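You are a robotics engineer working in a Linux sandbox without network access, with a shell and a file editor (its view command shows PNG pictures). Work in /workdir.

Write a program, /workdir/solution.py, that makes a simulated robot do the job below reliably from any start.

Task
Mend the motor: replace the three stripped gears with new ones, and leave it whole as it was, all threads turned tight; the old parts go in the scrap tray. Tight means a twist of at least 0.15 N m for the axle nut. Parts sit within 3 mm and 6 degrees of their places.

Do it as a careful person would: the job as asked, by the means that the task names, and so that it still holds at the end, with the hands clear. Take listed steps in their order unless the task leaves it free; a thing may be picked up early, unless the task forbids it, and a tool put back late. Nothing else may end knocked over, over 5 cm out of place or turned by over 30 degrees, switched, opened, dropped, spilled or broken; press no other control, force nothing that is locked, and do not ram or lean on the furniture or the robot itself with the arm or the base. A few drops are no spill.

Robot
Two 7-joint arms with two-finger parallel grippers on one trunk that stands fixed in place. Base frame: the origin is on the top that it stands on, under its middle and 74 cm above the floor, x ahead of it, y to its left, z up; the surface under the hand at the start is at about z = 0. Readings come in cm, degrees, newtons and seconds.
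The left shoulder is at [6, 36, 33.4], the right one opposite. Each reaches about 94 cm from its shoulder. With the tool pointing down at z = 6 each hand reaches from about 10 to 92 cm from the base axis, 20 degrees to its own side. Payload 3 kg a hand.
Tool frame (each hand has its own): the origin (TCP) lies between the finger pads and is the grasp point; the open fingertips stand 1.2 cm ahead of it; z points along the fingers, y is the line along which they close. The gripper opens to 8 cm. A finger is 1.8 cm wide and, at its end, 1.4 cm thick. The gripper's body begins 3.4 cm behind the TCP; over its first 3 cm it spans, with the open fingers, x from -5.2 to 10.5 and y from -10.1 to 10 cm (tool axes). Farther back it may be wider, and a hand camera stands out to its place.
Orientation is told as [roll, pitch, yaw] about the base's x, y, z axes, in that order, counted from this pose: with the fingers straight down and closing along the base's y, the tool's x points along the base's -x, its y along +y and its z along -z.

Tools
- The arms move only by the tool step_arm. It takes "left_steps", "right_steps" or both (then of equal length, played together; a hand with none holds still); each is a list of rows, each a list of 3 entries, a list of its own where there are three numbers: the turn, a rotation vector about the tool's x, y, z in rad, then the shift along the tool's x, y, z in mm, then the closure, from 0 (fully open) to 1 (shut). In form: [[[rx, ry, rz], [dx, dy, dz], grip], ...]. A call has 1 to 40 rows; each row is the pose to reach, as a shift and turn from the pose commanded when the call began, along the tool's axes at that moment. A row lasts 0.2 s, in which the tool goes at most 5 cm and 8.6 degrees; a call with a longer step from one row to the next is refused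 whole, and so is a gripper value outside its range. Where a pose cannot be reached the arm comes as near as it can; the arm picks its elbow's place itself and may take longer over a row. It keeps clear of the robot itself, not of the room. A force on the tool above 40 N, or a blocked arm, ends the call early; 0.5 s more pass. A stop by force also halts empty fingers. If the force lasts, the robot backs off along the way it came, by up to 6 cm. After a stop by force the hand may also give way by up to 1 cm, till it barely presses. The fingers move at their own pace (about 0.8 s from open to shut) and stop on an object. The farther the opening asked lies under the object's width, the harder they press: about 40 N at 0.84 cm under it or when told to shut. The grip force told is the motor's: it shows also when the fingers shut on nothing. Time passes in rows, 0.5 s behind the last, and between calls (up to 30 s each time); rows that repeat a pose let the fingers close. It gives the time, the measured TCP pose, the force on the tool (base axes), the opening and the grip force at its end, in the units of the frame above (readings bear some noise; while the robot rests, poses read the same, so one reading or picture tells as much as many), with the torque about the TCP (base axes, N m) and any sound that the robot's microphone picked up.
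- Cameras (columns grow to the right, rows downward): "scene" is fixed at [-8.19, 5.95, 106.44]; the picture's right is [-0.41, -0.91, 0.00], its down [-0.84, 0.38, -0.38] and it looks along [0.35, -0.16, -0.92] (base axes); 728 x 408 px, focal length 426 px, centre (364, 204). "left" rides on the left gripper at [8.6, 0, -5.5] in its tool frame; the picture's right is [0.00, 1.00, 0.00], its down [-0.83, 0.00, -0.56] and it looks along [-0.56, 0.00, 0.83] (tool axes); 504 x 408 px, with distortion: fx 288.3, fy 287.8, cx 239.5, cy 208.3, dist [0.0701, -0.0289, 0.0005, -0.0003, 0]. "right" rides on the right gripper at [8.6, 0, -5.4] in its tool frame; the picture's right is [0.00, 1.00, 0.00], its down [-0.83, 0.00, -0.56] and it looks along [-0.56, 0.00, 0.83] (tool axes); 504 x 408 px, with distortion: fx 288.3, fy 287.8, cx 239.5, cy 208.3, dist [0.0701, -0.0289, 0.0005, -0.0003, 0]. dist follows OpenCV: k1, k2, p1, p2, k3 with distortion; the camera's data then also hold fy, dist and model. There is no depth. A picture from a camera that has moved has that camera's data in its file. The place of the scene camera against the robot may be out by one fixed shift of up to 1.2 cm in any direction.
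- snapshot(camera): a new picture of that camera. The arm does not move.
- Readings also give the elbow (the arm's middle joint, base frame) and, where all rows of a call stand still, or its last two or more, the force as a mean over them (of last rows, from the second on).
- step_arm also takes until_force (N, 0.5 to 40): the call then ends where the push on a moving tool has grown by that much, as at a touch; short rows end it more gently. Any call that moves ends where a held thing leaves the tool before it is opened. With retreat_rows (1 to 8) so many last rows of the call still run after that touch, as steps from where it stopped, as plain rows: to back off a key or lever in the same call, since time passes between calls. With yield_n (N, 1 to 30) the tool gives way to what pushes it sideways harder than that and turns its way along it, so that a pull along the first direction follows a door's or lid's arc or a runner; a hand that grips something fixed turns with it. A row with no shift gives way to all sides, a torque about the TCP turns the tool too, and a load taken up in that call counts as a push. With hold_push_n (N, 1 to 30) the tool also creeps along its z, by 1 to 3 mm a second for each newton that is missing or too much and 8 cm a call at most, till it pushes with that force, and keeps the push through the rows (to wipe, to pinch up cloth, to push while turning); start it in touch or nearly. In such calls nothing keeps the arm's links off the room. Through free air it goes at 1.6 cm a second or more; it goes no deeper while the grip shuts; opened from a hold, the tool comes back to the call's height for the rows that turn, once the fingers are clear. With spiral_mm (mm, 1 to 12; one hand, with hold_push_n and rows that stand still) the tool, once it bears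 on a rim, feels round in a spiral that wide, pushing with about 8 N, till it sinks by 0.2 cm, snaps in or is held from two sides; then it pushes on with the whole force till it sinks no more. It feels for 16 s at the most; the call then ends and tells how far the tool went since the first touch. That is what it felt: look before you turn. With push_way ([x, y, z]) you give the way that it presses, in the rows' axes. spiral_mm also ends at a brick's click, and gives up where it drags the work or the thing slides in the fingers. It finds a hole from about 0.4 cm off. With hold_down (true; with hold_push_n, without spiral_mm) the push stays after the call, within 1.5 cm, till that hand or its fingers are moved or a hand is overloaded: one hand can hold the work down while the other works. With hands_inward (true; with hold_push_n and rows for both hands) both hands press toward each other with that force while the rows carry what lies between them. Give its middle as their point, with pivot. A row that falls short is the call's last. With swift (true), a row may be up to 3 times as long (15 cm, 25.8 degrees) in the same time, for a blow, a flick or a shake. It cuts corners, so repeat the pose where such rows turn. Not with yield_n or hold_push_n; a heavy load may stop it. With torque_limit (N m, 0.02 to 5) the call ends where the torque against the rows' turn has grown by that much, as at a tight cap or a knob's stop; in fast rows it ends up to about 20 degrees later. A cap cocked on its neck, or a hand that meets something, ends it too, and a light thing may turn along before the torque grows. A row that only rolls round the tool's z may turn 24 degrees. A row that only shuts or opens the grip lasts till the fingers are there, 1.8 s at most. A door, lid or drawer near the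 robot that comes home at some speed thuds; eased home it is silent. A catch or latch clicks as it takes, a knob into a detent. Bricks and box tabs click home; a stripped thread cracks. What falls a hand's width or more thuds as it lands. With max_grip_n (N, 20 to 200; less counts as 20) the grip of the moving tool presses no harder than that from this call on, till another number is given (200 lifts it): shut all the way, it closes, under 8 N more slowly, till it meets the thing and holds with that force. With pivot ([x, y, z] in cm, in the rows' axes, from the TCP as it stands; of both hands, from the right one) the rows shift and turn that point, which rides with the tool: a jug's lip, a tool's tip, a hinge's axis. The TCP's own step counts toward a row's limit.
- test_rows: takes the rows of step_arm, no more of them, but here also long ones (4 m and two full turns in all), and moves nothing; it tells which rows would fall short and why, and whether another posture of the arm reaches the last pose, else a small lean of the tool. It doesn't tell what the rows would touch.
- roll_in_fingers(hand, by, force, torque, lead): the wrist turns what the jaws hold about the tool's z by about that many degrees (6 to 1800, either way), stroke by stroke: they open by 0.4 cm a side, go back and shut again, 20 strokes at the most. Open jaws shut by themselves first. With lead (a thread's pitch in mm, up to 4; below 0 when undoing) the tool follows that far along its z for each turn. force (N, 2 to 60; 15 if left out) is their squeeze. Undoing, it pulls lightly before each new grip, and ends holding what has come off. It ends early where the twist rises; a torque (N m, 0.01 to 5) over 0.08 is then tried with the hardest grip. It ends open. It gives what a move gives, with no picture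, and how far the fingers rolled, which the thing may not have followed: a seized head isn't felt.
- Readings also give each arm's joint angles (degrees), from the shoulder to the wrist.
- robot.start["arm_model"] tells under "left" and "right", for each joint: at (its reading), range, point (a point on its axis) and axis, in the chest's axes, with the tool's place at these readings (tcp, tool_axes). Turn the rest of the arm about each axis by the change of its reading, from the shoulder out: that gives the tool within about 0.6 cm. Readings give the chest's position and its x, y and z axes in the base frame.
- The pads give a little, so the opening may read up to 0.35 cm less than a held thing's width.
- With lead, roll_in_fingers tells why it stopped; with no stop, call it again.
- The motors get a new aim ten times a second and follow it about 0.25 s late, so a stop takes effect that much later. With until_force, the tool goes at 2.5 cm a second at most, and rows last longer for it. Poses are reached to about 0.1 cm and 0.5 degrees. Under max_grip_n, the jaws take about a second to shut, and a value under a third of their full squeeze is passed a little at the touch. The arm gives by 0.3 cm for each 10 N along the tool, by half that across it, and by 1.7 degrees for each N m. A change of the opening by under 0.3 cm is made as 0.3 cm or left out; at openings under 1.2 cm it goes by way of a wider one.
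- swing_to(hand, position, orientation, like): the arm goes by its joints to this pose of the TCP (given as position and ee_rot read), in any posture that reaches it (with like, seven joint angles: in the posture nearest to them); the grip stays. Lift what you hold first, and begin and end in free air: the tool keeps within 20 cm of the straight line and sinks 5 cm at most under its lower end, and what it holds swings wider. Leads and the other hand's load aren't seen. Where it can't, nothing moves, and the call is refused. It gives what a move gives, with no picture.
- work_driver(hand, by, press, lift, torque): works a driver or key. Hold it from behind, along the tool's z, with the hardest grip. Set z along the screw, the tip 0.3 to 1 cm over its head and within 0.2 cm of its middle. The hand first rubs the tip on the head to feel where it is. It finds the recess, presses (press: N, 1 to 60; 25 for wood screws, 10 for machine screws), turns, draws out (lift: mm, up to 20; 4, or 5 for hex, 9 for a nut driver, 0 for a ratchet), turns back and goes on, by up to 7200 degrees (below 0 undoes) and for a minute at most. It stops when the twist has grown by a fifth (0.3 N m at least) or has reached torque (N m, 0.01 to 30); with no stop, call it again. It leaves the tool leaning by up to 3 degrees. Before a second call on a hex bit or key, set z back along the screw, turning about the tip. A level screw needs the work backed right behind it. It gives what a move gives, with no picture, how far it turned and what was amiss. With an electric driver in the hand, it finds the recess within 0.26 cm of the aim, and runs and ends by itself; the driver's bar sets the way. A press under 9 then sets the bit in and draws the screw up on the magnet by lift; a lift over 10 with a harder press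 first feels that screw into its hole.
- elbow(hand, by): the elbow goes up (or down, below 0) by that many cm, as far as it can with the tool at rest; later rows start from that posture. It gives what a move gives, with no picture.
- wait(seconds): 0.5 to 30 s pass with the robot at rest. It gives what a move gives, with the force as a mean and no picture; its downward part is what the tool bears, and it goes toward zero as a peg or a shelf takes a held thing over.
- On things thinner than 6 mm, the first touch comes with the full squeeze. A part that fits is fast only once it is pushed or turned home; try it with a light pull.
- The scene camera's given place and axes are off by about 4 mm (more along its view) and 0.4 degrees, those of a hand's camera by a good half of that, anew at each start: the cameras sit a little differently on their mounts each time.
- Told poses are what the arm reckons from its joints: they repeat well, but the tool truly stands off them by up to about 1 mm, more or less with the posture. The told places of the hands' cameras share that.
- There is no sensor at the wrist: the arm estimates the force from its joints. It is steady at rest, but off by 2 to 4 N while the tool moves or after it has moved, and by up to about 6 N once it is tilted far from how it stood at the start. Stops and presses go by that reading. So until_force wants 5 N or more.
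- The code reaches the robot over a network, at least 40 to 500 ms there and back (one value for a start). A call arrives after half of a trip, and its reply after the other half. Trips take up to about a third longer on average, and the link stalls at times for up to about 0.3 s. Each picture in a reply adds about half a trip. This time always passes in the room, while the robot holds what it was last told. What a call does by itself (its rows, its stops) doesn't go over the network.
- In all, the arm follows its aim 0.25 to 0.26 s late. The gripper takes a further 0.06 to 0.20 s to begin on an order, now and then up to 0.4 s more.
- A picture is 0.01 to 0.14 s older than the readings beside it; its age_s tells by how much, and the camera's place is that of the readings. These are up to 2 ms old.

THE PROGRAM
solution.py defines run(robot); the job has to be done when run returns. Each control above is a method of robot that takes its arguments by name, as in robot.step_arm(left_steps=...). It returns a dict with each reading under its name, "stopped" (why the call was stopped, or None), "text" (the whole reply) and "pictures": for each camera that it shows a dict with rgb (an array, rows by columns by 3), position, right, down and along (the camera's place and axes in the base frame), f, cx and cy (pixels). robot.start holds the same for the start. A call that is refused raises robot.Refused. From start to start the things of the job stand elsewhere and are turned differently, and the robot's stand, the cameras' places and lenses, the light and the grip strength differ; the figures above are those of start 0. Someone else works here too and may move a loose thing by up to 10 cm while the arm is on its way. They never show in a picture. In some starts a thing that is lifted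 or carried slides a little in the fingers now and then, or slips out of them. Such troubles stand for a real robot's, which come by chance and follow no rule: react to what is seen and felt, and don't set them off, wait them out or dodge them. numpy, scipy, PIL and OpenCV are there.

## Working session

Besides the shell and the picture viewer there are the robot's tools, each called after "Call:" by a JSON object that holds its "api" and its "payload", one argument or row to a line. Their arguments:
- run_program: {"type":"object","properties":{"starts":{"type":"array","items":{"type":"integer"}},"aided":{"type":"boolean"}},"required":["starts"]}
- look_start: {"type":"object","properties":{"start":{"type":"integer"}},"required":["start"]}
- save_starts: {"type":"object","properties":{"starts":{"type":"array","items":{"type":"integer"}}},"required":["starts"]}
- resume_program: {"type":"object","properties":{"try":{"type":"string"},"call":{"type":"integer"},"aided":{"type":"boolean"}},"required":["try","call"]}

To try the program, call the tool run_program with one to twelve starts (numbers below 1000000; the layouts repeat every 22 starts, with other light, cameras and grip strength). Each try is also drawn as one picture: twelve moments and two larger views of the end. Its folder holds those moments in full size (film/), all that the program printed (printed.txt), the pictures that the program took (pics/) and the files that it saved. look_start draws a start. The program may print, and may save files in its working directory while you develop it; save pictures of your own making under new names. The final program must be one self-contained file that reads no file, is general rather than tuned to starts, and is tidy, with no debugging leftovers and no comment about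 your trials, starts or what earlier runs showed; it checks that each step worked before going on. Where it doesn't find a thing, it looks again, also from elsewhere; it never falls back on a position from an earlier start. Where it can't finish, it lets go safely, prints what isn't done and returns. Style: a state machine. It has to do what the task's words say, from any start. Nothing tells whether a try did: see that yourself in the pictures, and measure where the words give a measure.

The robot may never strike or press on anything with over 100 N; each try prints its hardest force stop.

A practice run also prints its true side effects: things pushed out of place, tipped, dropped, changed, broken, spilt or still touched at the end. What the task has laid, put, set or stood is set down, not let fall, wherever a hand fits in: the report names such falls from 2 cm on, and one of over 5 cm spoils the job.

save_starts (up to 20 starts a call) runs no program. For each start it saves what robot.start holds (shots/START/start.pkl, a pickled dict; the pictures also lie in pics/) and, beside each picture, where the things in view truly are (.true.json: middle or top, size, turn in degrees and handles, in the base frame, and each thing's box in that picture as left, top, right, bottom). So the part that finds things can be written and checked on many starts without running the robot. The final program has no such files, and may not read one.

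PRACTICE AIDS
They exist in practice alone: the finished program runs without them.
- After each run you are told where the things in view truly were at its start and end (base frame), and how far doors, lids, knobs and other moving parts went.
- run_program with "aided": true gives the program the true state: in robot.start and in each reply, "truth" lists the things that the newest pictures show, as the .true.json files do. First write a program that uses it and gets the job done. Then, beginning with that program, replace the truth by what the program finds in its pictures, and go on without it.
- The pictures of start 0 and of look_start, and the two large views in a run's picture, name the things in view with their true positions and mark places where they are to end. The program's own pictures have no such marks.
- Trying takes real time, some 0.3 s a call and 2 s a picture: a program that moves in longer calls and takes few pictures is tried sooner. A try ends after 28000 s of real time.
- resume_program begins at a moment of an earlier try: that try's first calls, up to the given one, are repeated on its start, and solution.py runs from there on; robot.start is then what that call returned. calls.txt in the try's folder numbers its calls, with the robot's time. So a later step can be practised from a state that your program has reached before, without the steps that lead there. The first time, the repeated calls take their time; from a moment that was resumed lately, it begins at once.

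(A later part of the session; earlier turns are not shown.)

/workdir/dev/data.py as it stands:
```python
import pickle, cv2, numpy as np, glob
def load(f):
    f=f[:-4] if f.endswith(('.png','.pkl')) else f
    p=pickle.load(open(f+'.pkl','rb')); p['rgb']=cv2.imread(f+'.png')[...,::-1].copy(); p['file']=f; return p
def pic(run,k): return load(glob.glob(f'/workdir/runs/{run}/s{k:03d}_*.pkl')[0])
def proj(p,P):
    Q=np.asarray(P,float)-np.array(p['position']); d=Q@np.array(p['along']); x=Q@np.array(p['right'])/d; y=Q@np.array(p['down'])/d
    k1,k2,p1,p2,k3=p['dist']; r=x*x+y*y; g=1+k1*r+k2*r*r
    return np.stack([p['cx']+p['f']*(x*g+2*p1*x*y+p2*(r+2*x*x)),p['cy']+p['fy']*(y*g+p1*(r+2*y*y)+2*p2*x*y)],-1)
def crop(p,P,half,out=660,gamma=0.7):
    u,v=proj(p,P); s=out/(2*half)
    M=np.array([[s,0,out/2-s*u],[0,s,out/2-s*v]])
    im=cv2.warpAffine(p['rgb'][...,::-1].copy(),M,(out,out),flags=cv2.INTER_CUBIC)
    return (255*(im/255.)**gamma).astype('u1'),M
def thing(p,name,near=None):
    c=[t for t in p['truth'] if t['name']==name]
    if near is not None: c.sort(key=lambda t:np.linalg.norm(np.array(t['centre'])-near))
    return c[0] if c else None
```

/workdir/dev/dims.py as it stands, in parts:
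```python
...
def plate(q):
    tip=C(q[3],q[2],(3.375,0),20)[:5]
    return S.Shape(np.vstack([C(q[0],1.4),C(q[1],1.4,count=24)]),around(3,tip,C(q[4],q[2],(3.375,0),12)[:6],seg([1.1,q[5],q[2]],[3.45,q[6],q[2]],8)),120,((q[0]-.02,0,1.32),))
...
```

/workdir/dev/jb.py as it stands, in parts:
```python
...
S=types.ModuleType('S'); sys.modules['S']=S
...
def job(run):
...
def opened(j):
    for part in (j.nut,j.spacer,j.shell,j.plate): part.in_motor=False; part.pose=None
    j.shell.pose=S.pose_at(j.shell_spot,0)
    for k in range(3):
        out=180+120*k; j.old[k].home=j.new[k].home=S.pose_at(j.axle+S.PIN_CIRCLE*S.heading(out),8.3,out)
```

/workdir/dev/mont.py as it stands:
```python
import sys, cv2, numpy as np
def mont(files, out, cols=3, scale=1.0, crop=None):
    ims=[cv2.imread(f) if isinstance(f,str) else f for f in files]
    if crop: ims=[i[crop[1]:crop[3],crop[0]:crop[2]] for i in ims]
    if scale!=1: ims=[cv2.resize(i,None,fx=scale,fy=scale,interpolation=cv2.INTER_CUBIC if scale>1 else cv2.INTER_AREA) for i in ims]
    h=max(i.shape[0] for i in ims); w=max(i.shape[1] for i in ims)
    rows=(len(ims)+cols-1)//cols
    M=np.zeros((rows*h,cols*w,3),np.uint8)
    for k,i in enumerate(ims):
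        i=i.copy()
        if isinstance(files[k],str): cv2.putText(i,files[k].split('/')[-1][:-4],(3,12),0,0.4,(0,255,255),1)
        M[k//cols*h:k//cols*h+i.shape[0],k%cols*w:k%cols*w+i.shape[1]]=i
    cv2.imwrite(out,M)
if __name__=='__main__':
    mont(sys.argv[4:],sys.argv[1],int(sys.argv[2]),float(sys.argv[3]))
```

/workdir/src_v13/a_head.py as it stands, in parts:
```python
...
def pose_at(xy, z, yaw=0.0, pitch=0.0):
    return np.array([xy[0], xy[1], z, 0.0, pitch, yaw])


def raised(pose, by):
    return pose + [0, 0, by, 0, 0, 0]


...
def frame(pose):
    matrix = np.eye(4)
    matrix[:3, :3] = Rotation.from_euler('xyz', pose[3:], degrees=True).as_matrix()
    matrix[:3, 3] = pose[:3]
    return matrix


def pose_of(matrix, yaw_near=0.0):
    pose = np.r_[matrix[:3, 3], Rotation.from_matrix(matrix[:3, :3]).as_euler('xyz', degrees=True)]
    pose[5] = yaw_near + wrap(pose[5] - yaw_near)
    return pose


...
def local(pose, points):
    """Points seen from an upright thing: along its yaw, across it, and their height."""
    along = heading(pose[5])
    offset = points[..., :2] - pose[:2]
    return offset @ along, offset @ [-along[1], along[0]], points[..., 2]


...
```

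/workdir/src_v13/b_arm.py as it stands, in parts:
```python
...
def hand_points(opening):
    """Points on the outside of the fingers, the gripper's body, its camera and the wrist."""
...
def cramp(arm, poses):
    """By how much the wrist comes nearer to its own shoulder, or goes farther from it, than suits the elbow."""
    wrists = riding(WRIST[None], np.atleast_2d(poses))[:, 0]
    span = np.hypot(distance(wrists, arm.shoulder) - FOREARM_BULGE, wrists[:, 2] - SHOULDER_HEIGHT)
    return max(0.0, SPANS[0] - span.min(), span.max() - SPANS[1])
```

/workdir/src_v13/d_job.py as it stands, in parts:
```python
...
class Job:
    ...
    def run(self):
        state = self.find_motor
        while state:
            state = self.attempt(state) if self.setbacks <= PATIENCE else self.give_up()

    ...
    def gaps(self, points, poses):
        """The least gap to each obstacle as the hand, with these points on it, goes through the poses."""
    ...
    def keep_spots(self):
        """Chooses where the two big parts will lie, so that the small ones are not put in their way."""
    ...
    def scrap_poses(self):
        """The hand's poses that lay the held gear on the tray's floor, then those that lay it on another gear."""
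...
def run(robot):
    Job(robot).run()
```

Call:
{"api": "run_program", "payload": {
  "starts": [412,413,414,415,416,417,418,419,420,421,430,432]
}}

```text
start 412: the program ran to its end; ended at 984 s after 399 calls; force stops 0; side effects: none; picture: runs/048_start412/film.png
truly, at the start (base frame, cm): planet gear middle [23.4, -20.8, 2.9], turned -97.0 degrees; planet gear middle [22.4, -28.2, 2.9], turned -66.0 degrees; planet gear middle [21.5, -35.7, 2.9], turned -35.0 degrees; hub shell middle [15.0, -8.0, 9.0], turned -90.0 degrees; axle nut middle [15.0, -8.0, 14.9], turned -90.0 degrees; hub motor leaflet middle [45.3, -7.8, 13.3], turned -86.0 degrees; yellow lead middle [38.2, -57.6, 0.3]; white lead middle [45.9, -56.0, 0.3]; white plug middle [43.9, -65.6, 0.6], turned 0.0 degrees; yellow plug middle [40.1, -67.1, 0.6], turned 0.0 degrees; green lead middle [30.3, -57.5, 0.3]; yellow plug middle [36.1, -67.1, 0.6], turned 0.0 degrees; white plug middle [47.9, -65.6, 0.6], turned 0.0 degrees; green plug middle [32.3, -67.1, 0.6], turned 0.0 degrees
truly, at the end (base frame, cm): hub shell middle [15.0, -8.0, 9.0], turned -90.0 degrees; axle spacer middle [15.0, -8.0, 13.6], turned -91.0 degrees; axle nut middle [15.0, -8.0, 14.9], turned -110.0 degrees; stripped gear middle [24.1, 10.0, 1.0], turned -75.0 degrees; stripped gear middle [22.0, 16.7, 1.0], turned -90.0 degrees; stripped gear middle [17.7, 20.4, 1.0], turned -5.0 degrees; mot scrap top [21.7, 16.3, 0.4], turned -70.0 degrees; hub motor core middle [15.0, -8.0, 8.0], turned -90.0 degrees; scrap tray middle [21.7, 16.3, 1.5], turned -70.0 degrees; hub motor leaflet middle [45.3, -7.8, 13.3], turned -86.0 degrees; gear board middle [22.4, -28.2, 1.5], turned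 -97.0 degrees
scrap: the tray is not seen in its place
The motor is mended.

start 413: the program ran to its end; ended at 962 s after 362 calls; force stops 0; side effects: none; picture: runs/048_start413/film.png
truly, at the start (base frame, cm): planet gear middle [22.8, -24.4, 2.9], turned -84.0 degrees; planet gear middle [23.6, -31.8, 2.9], turned -53.0 degrees; planet gear middle [24.4, -39.3, 2.9], turned -22.0 degrees; hub shell middle [15.0, -8.0, 9.0], turned -90.0 degrees; axle nut middle [15.0, -8.0, 14.9], turned -90.0 degrees; mot scrap top [18.6, 15.3, 0.4], turned -96.0 degrees; hub motor leaflet middle [45.2, -6.9, 13.3], turned -87.0 degrees; gear board middle [23.6, -31.8, 1.5], turned -84.0 degrees; yellow lead middle [38.2, -57.6, 0.3]; white lead middle [45.9, -56.0, 0.3]; green lead middle [30.3, -57.5, 0.3]
truly, at the end (base frame, cm): hub shell middle [15.0, -8.0, 9.0], turned -90.0 degrees; axle nut middle [15.0, -8.0, 14.9], turned -109.0 degrees; stripped gear middle [17.8, 8.5, 1.0], turned -90.0 degrees; stripped gear middle [18.7, 17.5, 1.0], turned -31.0 degrees; stripped gear middle [21.2, 12.6, 1.0], turned 10.0 degrees; mot scrap top [18.6, 15.3, 0.4], turned -96.0 degrees; scrap tray middle [18.6, 15.3, 1.5], turned -96.0 degrees; hub motor core middle [15.0, -8.0, 8.0], turned -90.0 degrees; hub motor leaflet middle [45.2, -6.9, 13.3], turned -87.0 degrees
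The motor is mended.

start 414: the program ran to its end; ended at 981 s after 361 calls; force stops 0; side effects: none; picture: runs/048_start414/film.png
truly, at the start (base frame, cm): planet gear middle [25.7, -24.9, 2.9], turned -90.0 degrees; planet gear middle [25.6, -32.4, 2.9], turned -59.0 degrees; planet gear middle [25.6, -39.9, 2.9], turned -28.0 degrees; hub shell middle [15.0, -8.0, 9.0], turned -90.0 degrees; axle nut middle [15.0, -8.0, 14.9], turned -90.0 degrees; mot scrap top [24.2, 14.8, 0.4], turned -80.0 degrees; hub motor leaflet middle [44.5, -5.8, 13.3], turned -87.0 degrees; yellow lead middle [38.2, -57.6, 0.3]; white lead middle [45.9, -56.0, 0.3]; green lead middle [30.3, -57.5, 0.3]; gear board middle [25.6, -32.4, 1.5], turned -90.0 degrees; blue lead middle [22.6, -57.6, 0.3]; white plug middle [43.9, -65.6, 0.6], turned 0.0 degrees; yellow plug middle [40.1, -67.1, 0.6], turned 0.0 degrees; yellow plug middle [36.1, -67.1, 0.6], turned 0.0 degrees; white plug middle [47.9, -65.6, 0.6], turned 0.0 degrees
truly, at the end (base frame, cm): hub shell middle [15.0, -8.0, 9.0], turned -89.0 degrees; axle spacer middle [15.0, -8.0, 13.6], turned -29.0 degrees; axle nut middle [15.0, -8.0, 14.9], turned -109.0 degrees; stripped gear middle [26.2, 12.8, 1.0], turned 1.0 degrees; stripped gear middle [25.4, 8.0, 1.0], turned -74.0 degrees; stripped gear middle [23.7, 17.3, 1.0], turned -49.0 degrees; mot scrap top [24.2, 14.8, 0.4], turned -80.0 degrees; scrap tray middle [24.2, 14.8, 1.5], turned -80.0 degrees; hub motor core middle [15.0, -8.0, 8.0], turned -90.0 degrees; hub motor leaflet middle [44.5, -5.8, 13.3], turned -87.0 degrees; yellow t-shirt middle [33.1, 44.1, 3.5], its own corners (two of the hem, then the upper outer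 ends) [[27.1, 41.7, 0.1], [32.2, 46.4, 0.1], [43.9, 43.1, 0.1], [35.5, 40.3, 0.1]], the middle of its top edge [34.7, 41.9, 7.6], 17% lying open
The motor is mended.

start 415: the program ran to its end; ended at 1126 s after 382 calls; force stops 0; side effects: none; picture: runs/048_start415/film.png
truly, at the start (base frame, cm): planet gear middle [25.0, -22.9, 2.9], turned -88.0 degrees; planet gear middle [25.2, -30.4, 2.9], turned -57.0 degrees; planet gear middle [25.5, -37.9, 2.9], turned -26.0 degrees; hub shell middle [15.0, -8.0, 9.0], turned -90.0 degrees; axle spacer middle [15.0, -8.0, 13.6], turned -90.0 degrees; axle nut middle [15.0, -8.0, 14.9], turned -90.0 degrees; hub motor leaflet middle [45.3, -7.0, 13.3], turned -96.0 degrees; gear board middle [25.2, -30.4, 1.5], turned -88.0 degrees; green lead middle [30.3, -57.5, 0.3]; yellow lead middle [38.2, -57.6, 0.3]; blue lead middle [22.6, -57.6, 0.3]; white lead middle [45.9, -56.0, 0.3]
truly, at the end (base frame, cm): hub shell middle [15.0, -8.0, 9.0], turned -90.0 degrees; stripped gear middle [20.1, 13.3, 1.0], turned -15.0 degrees; stripped gear middle [17.3, 9.8, 1.0], turned -105.0 degrees; stripped gear middle [19.9, 18.7, 1.0], turned -65.0 degrees; mot scrap top [19.4, 16.0, 0.4], turned -109.0 degrees; scrap tray middle [19.4, 16.0, 1.5], turned -109.0 degrees; hub motor core middle [15.0, -8.0, 8.0], turned -90.0 degrees; hub motor leaflet middle [45.3, -7.0, 13.3], turned -96.0 degrees
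grasp: the part has left the fingers
The motor is mended.

start 416: the program ran to its end; ended at 1146 s after 491 calls; force stops 1, the hardest at 40 N; side effects: none; picture: runs/048_start416/film.png
truly, at the start (base frame, cm): planet gear middle [22.2, -13.9, 2.9], turned -98.0 degrees; planet gear middle [21.3, -21.3, 2.9], turned -67.0 degrees; planet gear middle [20.3, -28.8, 2.9], turned -36.0 degrees; hub shell middle [15.0, 2.0, 9.0], turned -90.0 degrees; axle nut middle [15.0, 2.0, 14.9], turned -90.0 degrees; mot scrap top [24.0, 25.9, 0.4], turned -94.0 degrees; hub motor leaflet middle [42.8, 4.1, 13.3], turned -90.0 degrees; white lead middle [45.9, -46.0, 0.3]; gear board middle [21.3, -21.3, 1.5], turned -98.0 degrees; yellow lead middle [38.2, -47.6, 0.3]
truly, at the end (base frame, cm): hub shell middle [15.0, 2.0, 9.0], turned -90.0 degrees; axle nut middle [15.0, 2.0, 14.9], turned -50.0 degrees; stripped gear middle [25.4, 23.5, 1.0], turned 0.0 degrees; stripped gear middle [23.6, 19.1, 1.0], turned -90.0 degrees; stripped gear middle [27.3, 30.4, 1.0], turned -6.0 degrees; mot scrap top [24.0, 25.9, 0.4], turned -94.0 degrees; scrap tray middle [24.0, 25.9, 1.5], turned -94.0 degrees; hub motor core middle [15.0, 2.0, 8.0], turned -90.0 degrees; hub motor leaflet middle [42.8, 4.1, 13.3], turned -90.0 degrees; yellow t-shirt middle [33.1, 54.1, 3.5], its own corners (two of the hem, then the upper outer ends) [[27.1, 51.7, 0.1], [32.2, 56.4, 0.1], [43.9, 53.1, 0.1], [35.6, 50.2, 0.1]], the middle of its top edge [34.7, 51.9, 7.6], 17% lying open; gear board middle [21.2, -21.3, 1.5], turned -98.0 degrees
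set_aside: the part has left the fingers
lift: the part has left the fingers
lift: the part has left the fingers
The motor is mended.

start 417: the program ran to its end; ended at 1046 s after 363 calls; force stops 0; side effects: none; picture: runs/048_start417/film.png
truly, at the start (base frame, cm): planet gear middle [23.9, -21.7, 2.9], turned -76.0 degrees; planet gear middle [25.6, -28.9, 2.9], turned -45.0 degrees; planet gear middle [27.4, -36.2, 2.9], turned -14.0 degrees; hub shell middle [15.0, -8.0, 9.0], turned -90.0 degrees; axle nut middle [15.0, -8.0, 14.9], turned -90.0 degrees; mot scrap top [24.0, 13.7, 0.4], turned -80.0 degrees; hub motor leaflet middle [43.9, -4.6, 13.3], turned -89.0 degrees; yellow lead middle [38.2, -57.6, 0.3]; white lead middle [45.9, -56.0, 0.3]; green lead middle [30.3, -57.5, 0.3]; blue lead middle [22.6, -57.6, 0.3]; white plug middle [43.9, -65.6, 0.6], turned 0.0 degrees; gear board middle [25.6, -28.9, 1.5], turned -76.0 degrees; yellow plug middle [36.1, -67.1, 0.6], turned 0.0 degrees; yellow plug middle [40.1, -67.1, 0.6], turned 0.0 degrees; green plug middle [32.3, -67.1, 0.6], turned 0.0 degrees
truly, at the end (base frame, cm): hub shell middle [15.0, -8.0, 9.0], turned -90.0 degrees; axle spacer middle [15.0, -8.0, 13.6], turned -46.0 degrees; axle nut middle [15.0, -8.0, 14.9], turned -108.0 degrees; stripped gear middle [26.2, 11.9, 1.0], turned 0.0 degrees; stripped gear middle [25.5, 7.2, 1.0], turned -89.0 degrees; stripped gear middle [23.8, 16.2, 1.0], turned -65.0 degrees; mot scrap top [24.0, 13.7, 0.4], turned -80.0 degrees; scrap tray middle [24.0, 13.7, 1.5], turned -80.0 degrees; hub motor leaflet middle [43.9, -4.6, 13.3], turned -89.0 degrees; hub motor core middle [15.0, -8.0, 8.0],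 turned -90.0 degrees; yellow t-shirt middle [33.1, 44.1, 3.5], its own corners (two of the hem, then the upper outer ends) [[27.1, 41.7, 0.1], [32.2, 46.4, 0.1], [43.9, 43.1, 0.1], [35.5, 40.3, 0.1]], the middle of its top edge [34.7, 41.9, 7.6], 17% lying open
The motor is mended.

start 418: the program ran to its end; ended at 940 s after 367 calls; force stops 0; side effects: none; picture: runs/048_start418/film.png
truly, at the start (base frame, cm): planet gear middle [25.6, -20.7, 2.9], turned -96.0 degrees; planet gear middle [24.8, -28.2, 2.9], turned -65.0 degrees; planet gear middle [24.0, -35.6, 2.9], turned -34.0 degrees; hub shell middle [15.0, -8.0, 9.0], turned -90.0 degrees; axle spacer middle [15.0, -8.0, 13.6], turned -90.0 degrees; axle nut middle [15.0, -8.0, 14.9], turned -90.0 degrees; mot scrap top [23.6, 16.8, 0.4], turned -75.0 degrees; hub motor leaflet middle [44.0, -8.0, 13.3], turned -90.0 degrees
truly, at the end (base frame, cm): hub shell middle [15.0, -8.0, 9.0], turned -90.0 degrees; stripped gear middle [25.0, 12.4, 1.0], turned -90.0 degrees; stripped gear middle [22.9, 19.1, 1.0], turned -15.0 degrees; stripped gear middle [25.0, 12.5, 2.2], turned -80.0 degrees; mot scrap top [23.6, 16.8, 0.4], turned -75.0 degrees; scrap tray middle [23.6, 16.8, 1.5], turned -75.0 degrees; hub motor core middle [15.0, -8.0, 8.0], turned -90.0 degrees; hub motor leaflet middle [44.0, -8.0, 13.3], turned -90.0 degrees; gear board middle [24.8, -28.2, 1.5], turned -96.0 degrees
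The motor is mended.

start 419: the program ran to its end; ended at 968 s after 356 calls; force stops 0; side effects: none; picture: runs/048_start419/film.png
truly, at the start (base frame, cm): planet gear middle [27.3, -22.9, 2.9], turned -106.0 degrees; planet gear middle [25.2, -30.1, 2.9], turned -75.0 degrees; planet gear middle [23.1, -37.3, 2.9], turned -44.0 degrees; hub shell middle [15.0, -8.0, 9.0], turned -90.0 degrees; axle nut middle [15.0, -8.0, 14.9], turned -90.0 degrees; mot scrap top [21.4, 12.5, 0.4], turned -94.0 degrees; hub motor leaflet middle [44.4, -8.1, 13.3], turned -88.0 degrees; yellow lead middle [38.2, -57.6, 0.3]; white lead middle [45.9, -56.0, 0.3]; green lead middle [30.3, -57.5, 0.3]; gear board middle [25.2, -30.1, 1.5], turned -106.0 degrees; white plug middle [43.9, -65.6, 0.6], turned 0.0 degrees; yellow plug middle [36.1, -67.1, 0.6], turned 0.0 degrees; yellow plug middle [40.1, -67.1, 0.6], turned 0.0 degrees; green plug middle [32.3, -67.1, 0.6], turned 0.0 degrees; white plug middle [47.9, -65.6, 0.6], turned 0.0 degrees
truly, at the end (base frame, cm): hub shell middle [15.0, -8.0, 9.0], turned -90.0 degrees; axle spacer middle [15.0, -8.0, 13.6], turned 0.0 degrees; axle nut middle [15.0, -8.0, 14.9], turned -113.0 degrees; stripped gear middle [22.9, 10.2, 1.0], turned 180.0 degrees; stripped gear middle [20.9, 5.7, 1.0], turned -91.0 degrees; stripped gear middle [21.4, 15.1, 1.0], turned -66.0 degrees; mot scrap top [21.4, 12.5, 0.4], turned -94.0 degrees; scrap tray middle [21.4, 12.5, 1.5], turned -94.0 degrees; hub motor core middle [15.0, -8.0, 8.0], turned -90.0 degrees; hub motor leaflet middle [44.4, -8.1, 13.3], turned -88.0 degrees; yellow t-shirt middle [33.1, 44.1, 3.5], its own corners (two of the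 hem, then the upper outer ends) [[27.1, 41.7, 0.1], [32.2, 46.4, 0.1], [43.9, 43.1, 0.1], [35.5, 40.3, 0.1]], the middle of its top edge [34.7, 41.9, 7.6], 17% lying open
The motor is mended.

start 420: the program ran to its end; ended at 1145 s after 484 calls; force stops 0; side effects: none; picture: runs/048_start420/film.png
truly, at the start (base frame, cm): planet gear middle [23.8, -20.5, 2.9], turned -95.0 degrees; planet gear middle [23.2, -28.0, 2.9], turned -64.0 degrees; planet gear middle [22.5, -35.5, 2.9], turned -33.0 degrees; hub shell middle [15.0, -8.0, 9.0], turned -90.0 degrees; axle nut middle [15.0, -8.0, 14.9], turned -90.0 degrees; mot scrap top [22.0, 15.1, 0.4], turned -82.0 degrees; hub motor leaflet middle [44.2, -6.6, 13.3], turned -94.0 degrees; white lead middle [45.9, -56.0, 0.3]; yellow lead middle [38.2, -57.6, 0.3]; white plug middle [47.9, -65.6, 0.6], turned 0.0 degrees; white plug middle [43.9, -65.6, 0.6], turned 0.0 degrees; green lead middle [30.3, -57.5, 0.3]; yellow plug middle [40.1, -67.1, 0.6], turned 0.0 degrees; yellow plug middle [36.1, -67.1, 0.6], turned 0.0 degrees; green plug middle [32.3, -67.1, 0.6], turned 0.0 degrees; green plug middle [28.3, -67.1, 0.6], turned 0.0 degrees
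truly, at the end (base frame, cm): hub shell middle [15.0, -8.0, 9.0], turned -90.0 degrees; axle nut middle [15.0, -8.0, 14.9], turned -109.0 degrees; stripped gear middle [22.6, 10.2, 1.0], turned -89.0 degrees; stripped gear middle [21.9, 15.1, 1.0], turned -75.0 degrees; stripped gear middle [19.2, 19.6, 1.0], turned -20.0 degrees; mot scrap top [22.0, 15.1, 0.4], turned -82.0 degrees; scrap tray middle [22.0, 15.1, 1.5], turned -82.0 degrees; hub motor core middle [15.0, -8.0, 8.0], turned -90.0 degrees; hub motor leaflet middle [44.2, -6.6, 13.3], turned -94.0 degrees; gear board middle [23.2, -28.1, 1.5], turned -95.0 degrees
set_aside: the part has left the fingers
lift: the part has left the fingers
lift: the part has left the fingers
fit: the part has left the fingers
fit: the part has left the fingers
The motor is mended.

start 421: the program ran to its end; ended at 968 s after 380 calls; force stops 0; side effects: none; picture: runs/048_start421/film.png
truly, at the start (base frame, cm): planet gear middle [21.3, -15.4, 2.9], turned -92.0 degrees; planet gear middle [21.0, -22.9, 2.9], turned -61.0 degrees; planet gear middle [20.8, -30.3, 2.9], turned -30.0 degrees; hub shell middle [15.0, 2.0, 9.0], turned -90.0 degrees; axle spacer middle [15.0, 2.0, 13.6], turned -90.0 degrees; axle nut middle [15.0, 2.0, 14.9], turned -90.0 degrees; hub motor leaflet middle [44.1, 2.6, 13.3], turned -75.0 degrees
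truly, at the end (base frame, cm): hub shell middle [15.0, 2.0, 9.0], turned -90.0 degrees; axle spacer middle [15.0, 2.0, 13.6], turned -49.0 degrees; axle nut middle [15.0, 2.0, 14.9], turned 132.0 degrees; stripped gear middle [20.6, 24.9, 1.0], turned 0.0 degrees; stripped gear middle [22.8, 29.2, 1.0], turned -1.0 degrees; stripped gear middle [20.4, 25.4, 2.2], turned -50.0 degrees; mot scrap top [20.0, 27.4, 0.4], turned -97.0 degrees; scrap tray middle [20.0, 27.4, 1.5], turned -97.0 degrees; hub motor leaflet middle [44.1, 2.6, 13.3], turned -75.0 degrees; hub motor core middle [15.0, 2.0, 8.0], turned -90.0 degrees; yellow t-shirt middle [33.1, 54.1, 3.5], its own corners (two of the hem, then the upper outer ends) [[27.1, 51.7, 0.1], [32.2, 56.4, 0.1], [43.9, 53.1, 0.1], [35.6, 50.2, 0.1]], the middle of its top edge [34.7, 51.9, 7.6], 17% lying open
The motor is mended.

start 430: the program ran to its end; ended at 1075 s after 383 calls; force stops 0; side effects: none; picture: runs/048_start430/film.png
truly, at the start (base frame, cm): planet gear middle [25.3, -13.2, 2.9], turned -115.0 degrees; planet gear middle [22.1, -20.0, 2.9], turned -84.0 degrees; planet gear middle [18.9, -26.7, 2.9], turned -53.0 degrees; hub shell middle [15.0, 2.0, 9.0], turned -90.0 degrees; axle nut middle [15.0, 2.0, 14.9], turned -90.0 degrees; mot scrap top [22.1, 25.6, 0.4], turned -116.0 degrees; hub motor leaflet middle [45.1, 2.6, 13.3], turned -93.0 degrees
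truly, at the end (base frame, cm): hub shell middle [15.0, 2.0, 9.0], turned -90.0 degrees; axle spacer middle [15.0, 2.0, 13.6], turned -50.0 degrees; axle nut middle [15.0, 2.0, 14.9], turned -109.0 degrees; stripped gear middle [22.3, 23.0, 1.0], turned -31.0 degrees; stripped gear middle [26.8, 28.5, 1.0], turned -30.0 degrees; stripped gear middle [21.9, 23.4, 2.2], turned -34.0 degrees; mot scrap top [22.1, 25.6, 0.4], turned -116.0 degrees; scrap tray middle [22.1, 25.6, 1.5], turned -116.0 degrees; hub motor leaflet middle [45.1, 2.6, 13.3], turned -93.0 degrees; hub motor core middle [15.0, 2.0, 8.0], turned -90.0 degrees; yellow t-shirt middle [33.1, 54.1, 3.5], its own corners (two of the hem, then the upper outer ends) [[27.1, 51.7, 0.1], [32.2, 56.4, 0.1], [43.9, 53.1, 0.1], [35.6, 50.2, 0.1]], the middle of its top edge [34.7, 51.9, 7.6], 17% lying open
The motor is mended.

start 432: the program ran to its end; ended at 1155 s after 389 calls; force stops 0; side effects: none; picture: runs/048_start432/film.png
truly, at the start (base frame, cm): planet gear middle [26.3, -21.5, 2.9], turned -103.0 degrees; planet gear middle [24.6, -28.8, 2.9], turned -72.0 degrees; planet gear middle [22.9, -36.1, 2.9], turned -41.0 degrees; hub shell middle [15.0, -8.0, 9.0], turned -90.0 degrees; axle nut middle [15.0, -8.0, 14.9], turned -90.0 degrees; mot scrap top [22.8, 16.9, 0.4], turned -92.0 degrees; hub motor leaflet middle [43.8, -4.6, 13.3], turned -89.0 degrees; yellow lead middle [38.2, -57.6, 0.3]; green lead middle [30.3, -57.5, 0.3]
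truly, at the end (base frame, cm): hub shell middle [15.0, -8.0, 9.0], turned -90.0 degrees; axle nut middle [15.0, -8.0, 14.9], turned -49.0 degrees; stripped gear middle [22.5, 10.0, 1.0], turned -90.0 degrees; stripped gear middle [26.0, 16.9, 1.0], turned 0.0 degrees; stripped gear middle [20.8, 19.4, 1.0], turned -5.0 degrees; mot scrap top [22.8, 16.9, 0.4], turned -92.0 degrees; scrap tray middle [22.8, 16.9, 1.5], turned -92.0 degrees; hub motor core middle [15.0, -8.0, 8.0], turned -90.0 degrees; hub motor leaflet middle [43.8, -4.6, 13.3], turned -89.0 degrees; yellow t-shirt middle [33.1, 44.1, 3.5], its own corners (two of the hem, then the upper outer ends) [[27.1, 41.7, 0.1], [32.2, 46.4, 0.1], [43.9, 43.1, 0.1], [35.5, 40.3, 0.1]], the middle of its top edge [34.7, 41.9, 7.6], 17% lying open
lift: the part has left the fingers
The motor is mended.
```

```bash
cd /workdir; f=""; for s in 415 418; do f="$f $(ls runs/048_start$s/pics/*_left.png | tail -3)"; done; python3 dev/mont.py /tmp/m.png 3 1.0 $f; for s in 415 418; do tail -14 runs/048_start$s/calls.txt | tr '\n' ';'; echo; done
```

```text
369 952.9 s step_arm;370 954.5 s step_arm;371 957.8 s step_arm;372 1019.3 s roll_in_fingers;373 1079.5 s roll_in_fingers;374 1112.5 s roll_in_fingers;375 1114.2 s step_arm;376 1116.4 s step_arm;377 1117.0 s snapshot;378 1119.6 s elbow;379 1120.3 s test_rows;380 1123.0 s step_arm;381 1123.6 s snapshot;382 1125.8 s step_arm;
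354 774.8 s step_arm;355 775.9 s step_arm;356 778.7 s step_arm;357 840.3 s roll_in_fingers;358 908.9 s roll_in_fingers;359 930.6 s roll_in_fingers;360 931.8 s step_arm;361 933.6 s step_arm;362 933.7 s snapshot;363 935.8 s elbow;364 935.9 s test_rows;365 938.1 s step_arm;366 938.2 s snapshot;367 939.6 s step_arm;
```

View /tmp/m.png

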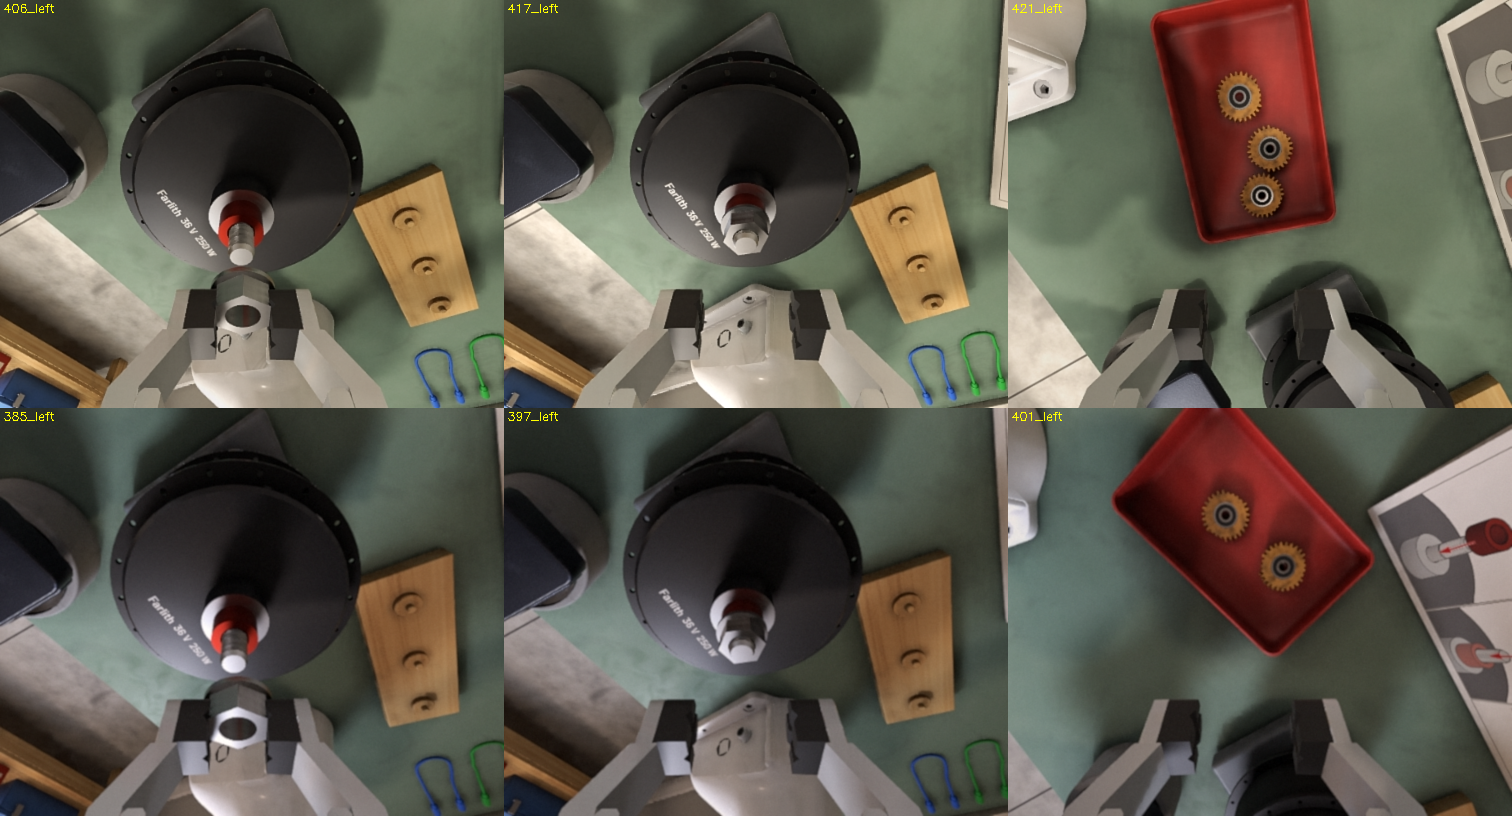

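```bash
cd /workdir && cat > dev/t73.py <<'EOF'
import sys,os; sys.path.insert(0,'/workdir/dev')
from jb import *
from multiprocessing import Pool
def f(run):
    j=job(run); j.keep_spots(); j.shell_spot=j.kept[j.shell][:2]; opened(j); j.plate.pose=j.kept[j.plate]
    j.held=S.frame(np.array([0,0,-1.4,0,0,0.])); j.arm.opening=0; j.arm.width=4.2; out=[]; t=time.time()
    j.arm.pose=S.pose_at(j.axle,20,-120*j.arm.side)
    for k in range(3):
        g=j.old[k]; g.in_motor=False; j.moves=[(x,j.scrap) for x in j.old[k:]]
        ps=j.scrap_poses(); p=ps[0]; g.pose=S.pose_of(S.frame(p)@j.held); a,c,z=S.local(j.tray,g.pose[:3])
        room=j.gaps(S.hand_points(5.4),[S.raised(p,b) for b in np.linspace(0,6,4)]).min()
        out.append(f"({a:.1f},{c:.1f},{'S' if z>1.3 else 'f'} tip{p[4]:.0f} r{room:.1f} c{S.cramp(j.arm,[p,S.raised(p,12)]):.1f})")
        g.pose[2]=round(z-0.4)*1.2+0.4 if z>1.3 else 0.4; g.pose[3:5]=0
    return f"L{int(run.split('start')[1])%22} tray{j.tray[[0,1,5]].round()} "+' '.join(out)+f' {time.time()-t:.0f}s'
if __name__=='__main__':
    with Pool(2) as p:
        for l in p.imap(f,sys.argv[1:]): print(l)
EOF
ls runs | grep -E '^04[0-4]_' | awk -Fstart '{l=$2%22; if(!(l in s)){s[l]=1; print}}' > /tmp/runs.txt; OMP_NUM_THREADS=1 python3 dev/t73.py $(cat /tmp/runs.txt)
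```

```text
L10 tray[25. 33. 88.] (2.3,-1.7,f tip0 r1.6 c0.0) (-2.3,1.7,f tip0 r1.5 c0.0) (-6.9,0.0,f tip0 r1.2 c0.0) 7s
L11 tray[26. 27. 89.] (-2.3,-3.1,f tip12 r1.3 c0.7) (-2.2,2.3,f tip24 r1.4 c1.0) (-6.3,0.0,f tip24 r1.0 c0.0) 4s
L12 tray[23. 24. 56.] (-2.3,-1.1,f tip24 r1.6 c0.4) (4.7,-1.1,f tip24 r0.6 c0.5) (-4.4,4.2,S tip36 r0.3 c1.0) 3s
L13 tray[20. 14. 76.] (-2.3,-3.4,f tip0 r1.4 c0.4) (-6.9,0.0,f tip0 r1.2 c0.0) (2.4,0.2,f tip12 r1.8 c1.8) 7s
L14 tray[23. 16. 87.] (-6.9,-0.0,f tip0 r1.2 c0.0) (0.2,0.2,f tip12 r1.3 c0.6) (7.7,0.0,S tip36 r0.9 c0.3) 5s
L15 tray[24. 27. 82.] (-2.2,-1.1,f tip24 r1.5 c0.3) (-6.3,0.1,f tip24 r0.8 c1.2) (4.7,-2.8,f tip24 r0.6 c0.1) 4s
L16 tray[ 22.  16. -70.] (6.9,-0.0,f tip0 r1.2 c0.0) (-0.3,-0.0,f tip12 r1.3 c1.3) (-7.7,0.1,S tip36 r0.8 c0.8) 4s
L17 tray[19. 15. 84.] (-6.9,0.0,f tip0 r1.1 c0.3) (2.5,0.5,f tip24 r1.6 c0.1) (-2.3,-3.1,f tip12 r0.3 c0.0) 5s
L18 tray[ 25.  15. -80.] (2.3,1.7,f tip0 r1.6 c0.0) (-2.6,-0.1,f tip12 r1.3 c0.4) (6.9,-0.0,f tip0 r0.7 c0.0) 6s
L19 tray[19. 16. 71.] (-2.3,-1.4,f tip12 r1.8 c0.4) (-6.6,0.0,f tip12 r1.2 c0.0) (2.8,0.2,f tip24 r1.3 c0.7) 5s
L20 tray[24. 25. 86.] (-2.3,-1.1,f tip24 r1.6 c0.0) (3.1,0.3,S tip36 r1.1 c1.2) (-4.7,4.2,S tip36 r0.6 c0.1) 3s
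L9 tray[22. 16. 82.] (-2.3,-1.4,f tip12 r1.8 c0.0) (-6.9,0.0,f tip0 r1.1 c0.0) (2.5,2.2,f tip24 r1.5 c0.0) 5s
L21 tray[ 24.  14. -79.] (2.3,1.7,f tip0 r1.6 c0.0) (6.9,-0.0,f tip0 r1.2 c0.0) (-2.6,-0.0,f tip12 r1.3 c0.2) 6s
L0 tray[ 24.  17. -75.] (4.6,-0.0,f tip0 r1.2 c0.5) (-2.6,-0.5,f tip24 r1.5 c0.0) (4.6,-0.0,S tip0 r0.5 c0.4) 4s
L1 tray[21. 12. 86.] (-2.3,-1.7,f tip0 r1.6 c0.0) (-6.9,0.0,f tip0 r1.2 c0.0) (2.6,0.1,f tip12 r1.3 c0.3) 6s
L2 tray[ 22.  15. -82.] (4.6,-0.0,f tip0 r1.2 c0.2) (-2.5,-2.2,f tip24 r1.5 c0.2) (0.0,3.1,f tip12 r0.6 c0.2) 5s
L3 tray[20. 27. 81.] (-3.8,0.1,S tip36 r1.0 c1.5) (4.7,-2.6,S tip36 r0.5 c0.0) (-3.1,0.6,S tip36 r1.2 c0.3) 3s
L4 tray[25. 22. 81.] (-2.3,-1.4,f tip12 r1.6 c1.2) (-6.6,0.0,f tip12 r0.8 c0.6) (2.6,0.5,f tip24 r1.3 c0.5) 4s
L5 tray[23. 17. 92.] (-6.9,-0.0,f tip0 r1.2 c0.0) (0.0,-3.1,f tip12 r1.3 c0.0) (2.5,2.2,f tip24 r1.6 c0.9) 6s
L6 tray[21. 18. 74.] (-6.6,0.0,f tip12 r1.3 c0.0) (2.3,-1.1,f tip24 r1.6 c0.0) (-0.0,4.2,S tip36 r1.1 c0.0) 4s
L7 tray[18. 18. 65.] (-2.2,-1.1,f tip24 r1.5 c0.0) (-6.6,0.0,f tip12 r0.8 c0.8) (4.9,-1.2,f tip24 r0.8 c1.1) 4s
L8 tray[24. 27. 78.] (0.0,-1.1,f tip24 r1.6 c0.4) (-6.1,-0.0,S tip36 r1.1 c0.1) (4.5,-2.8,f tip24 r0.3 c0.0) 3s
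```

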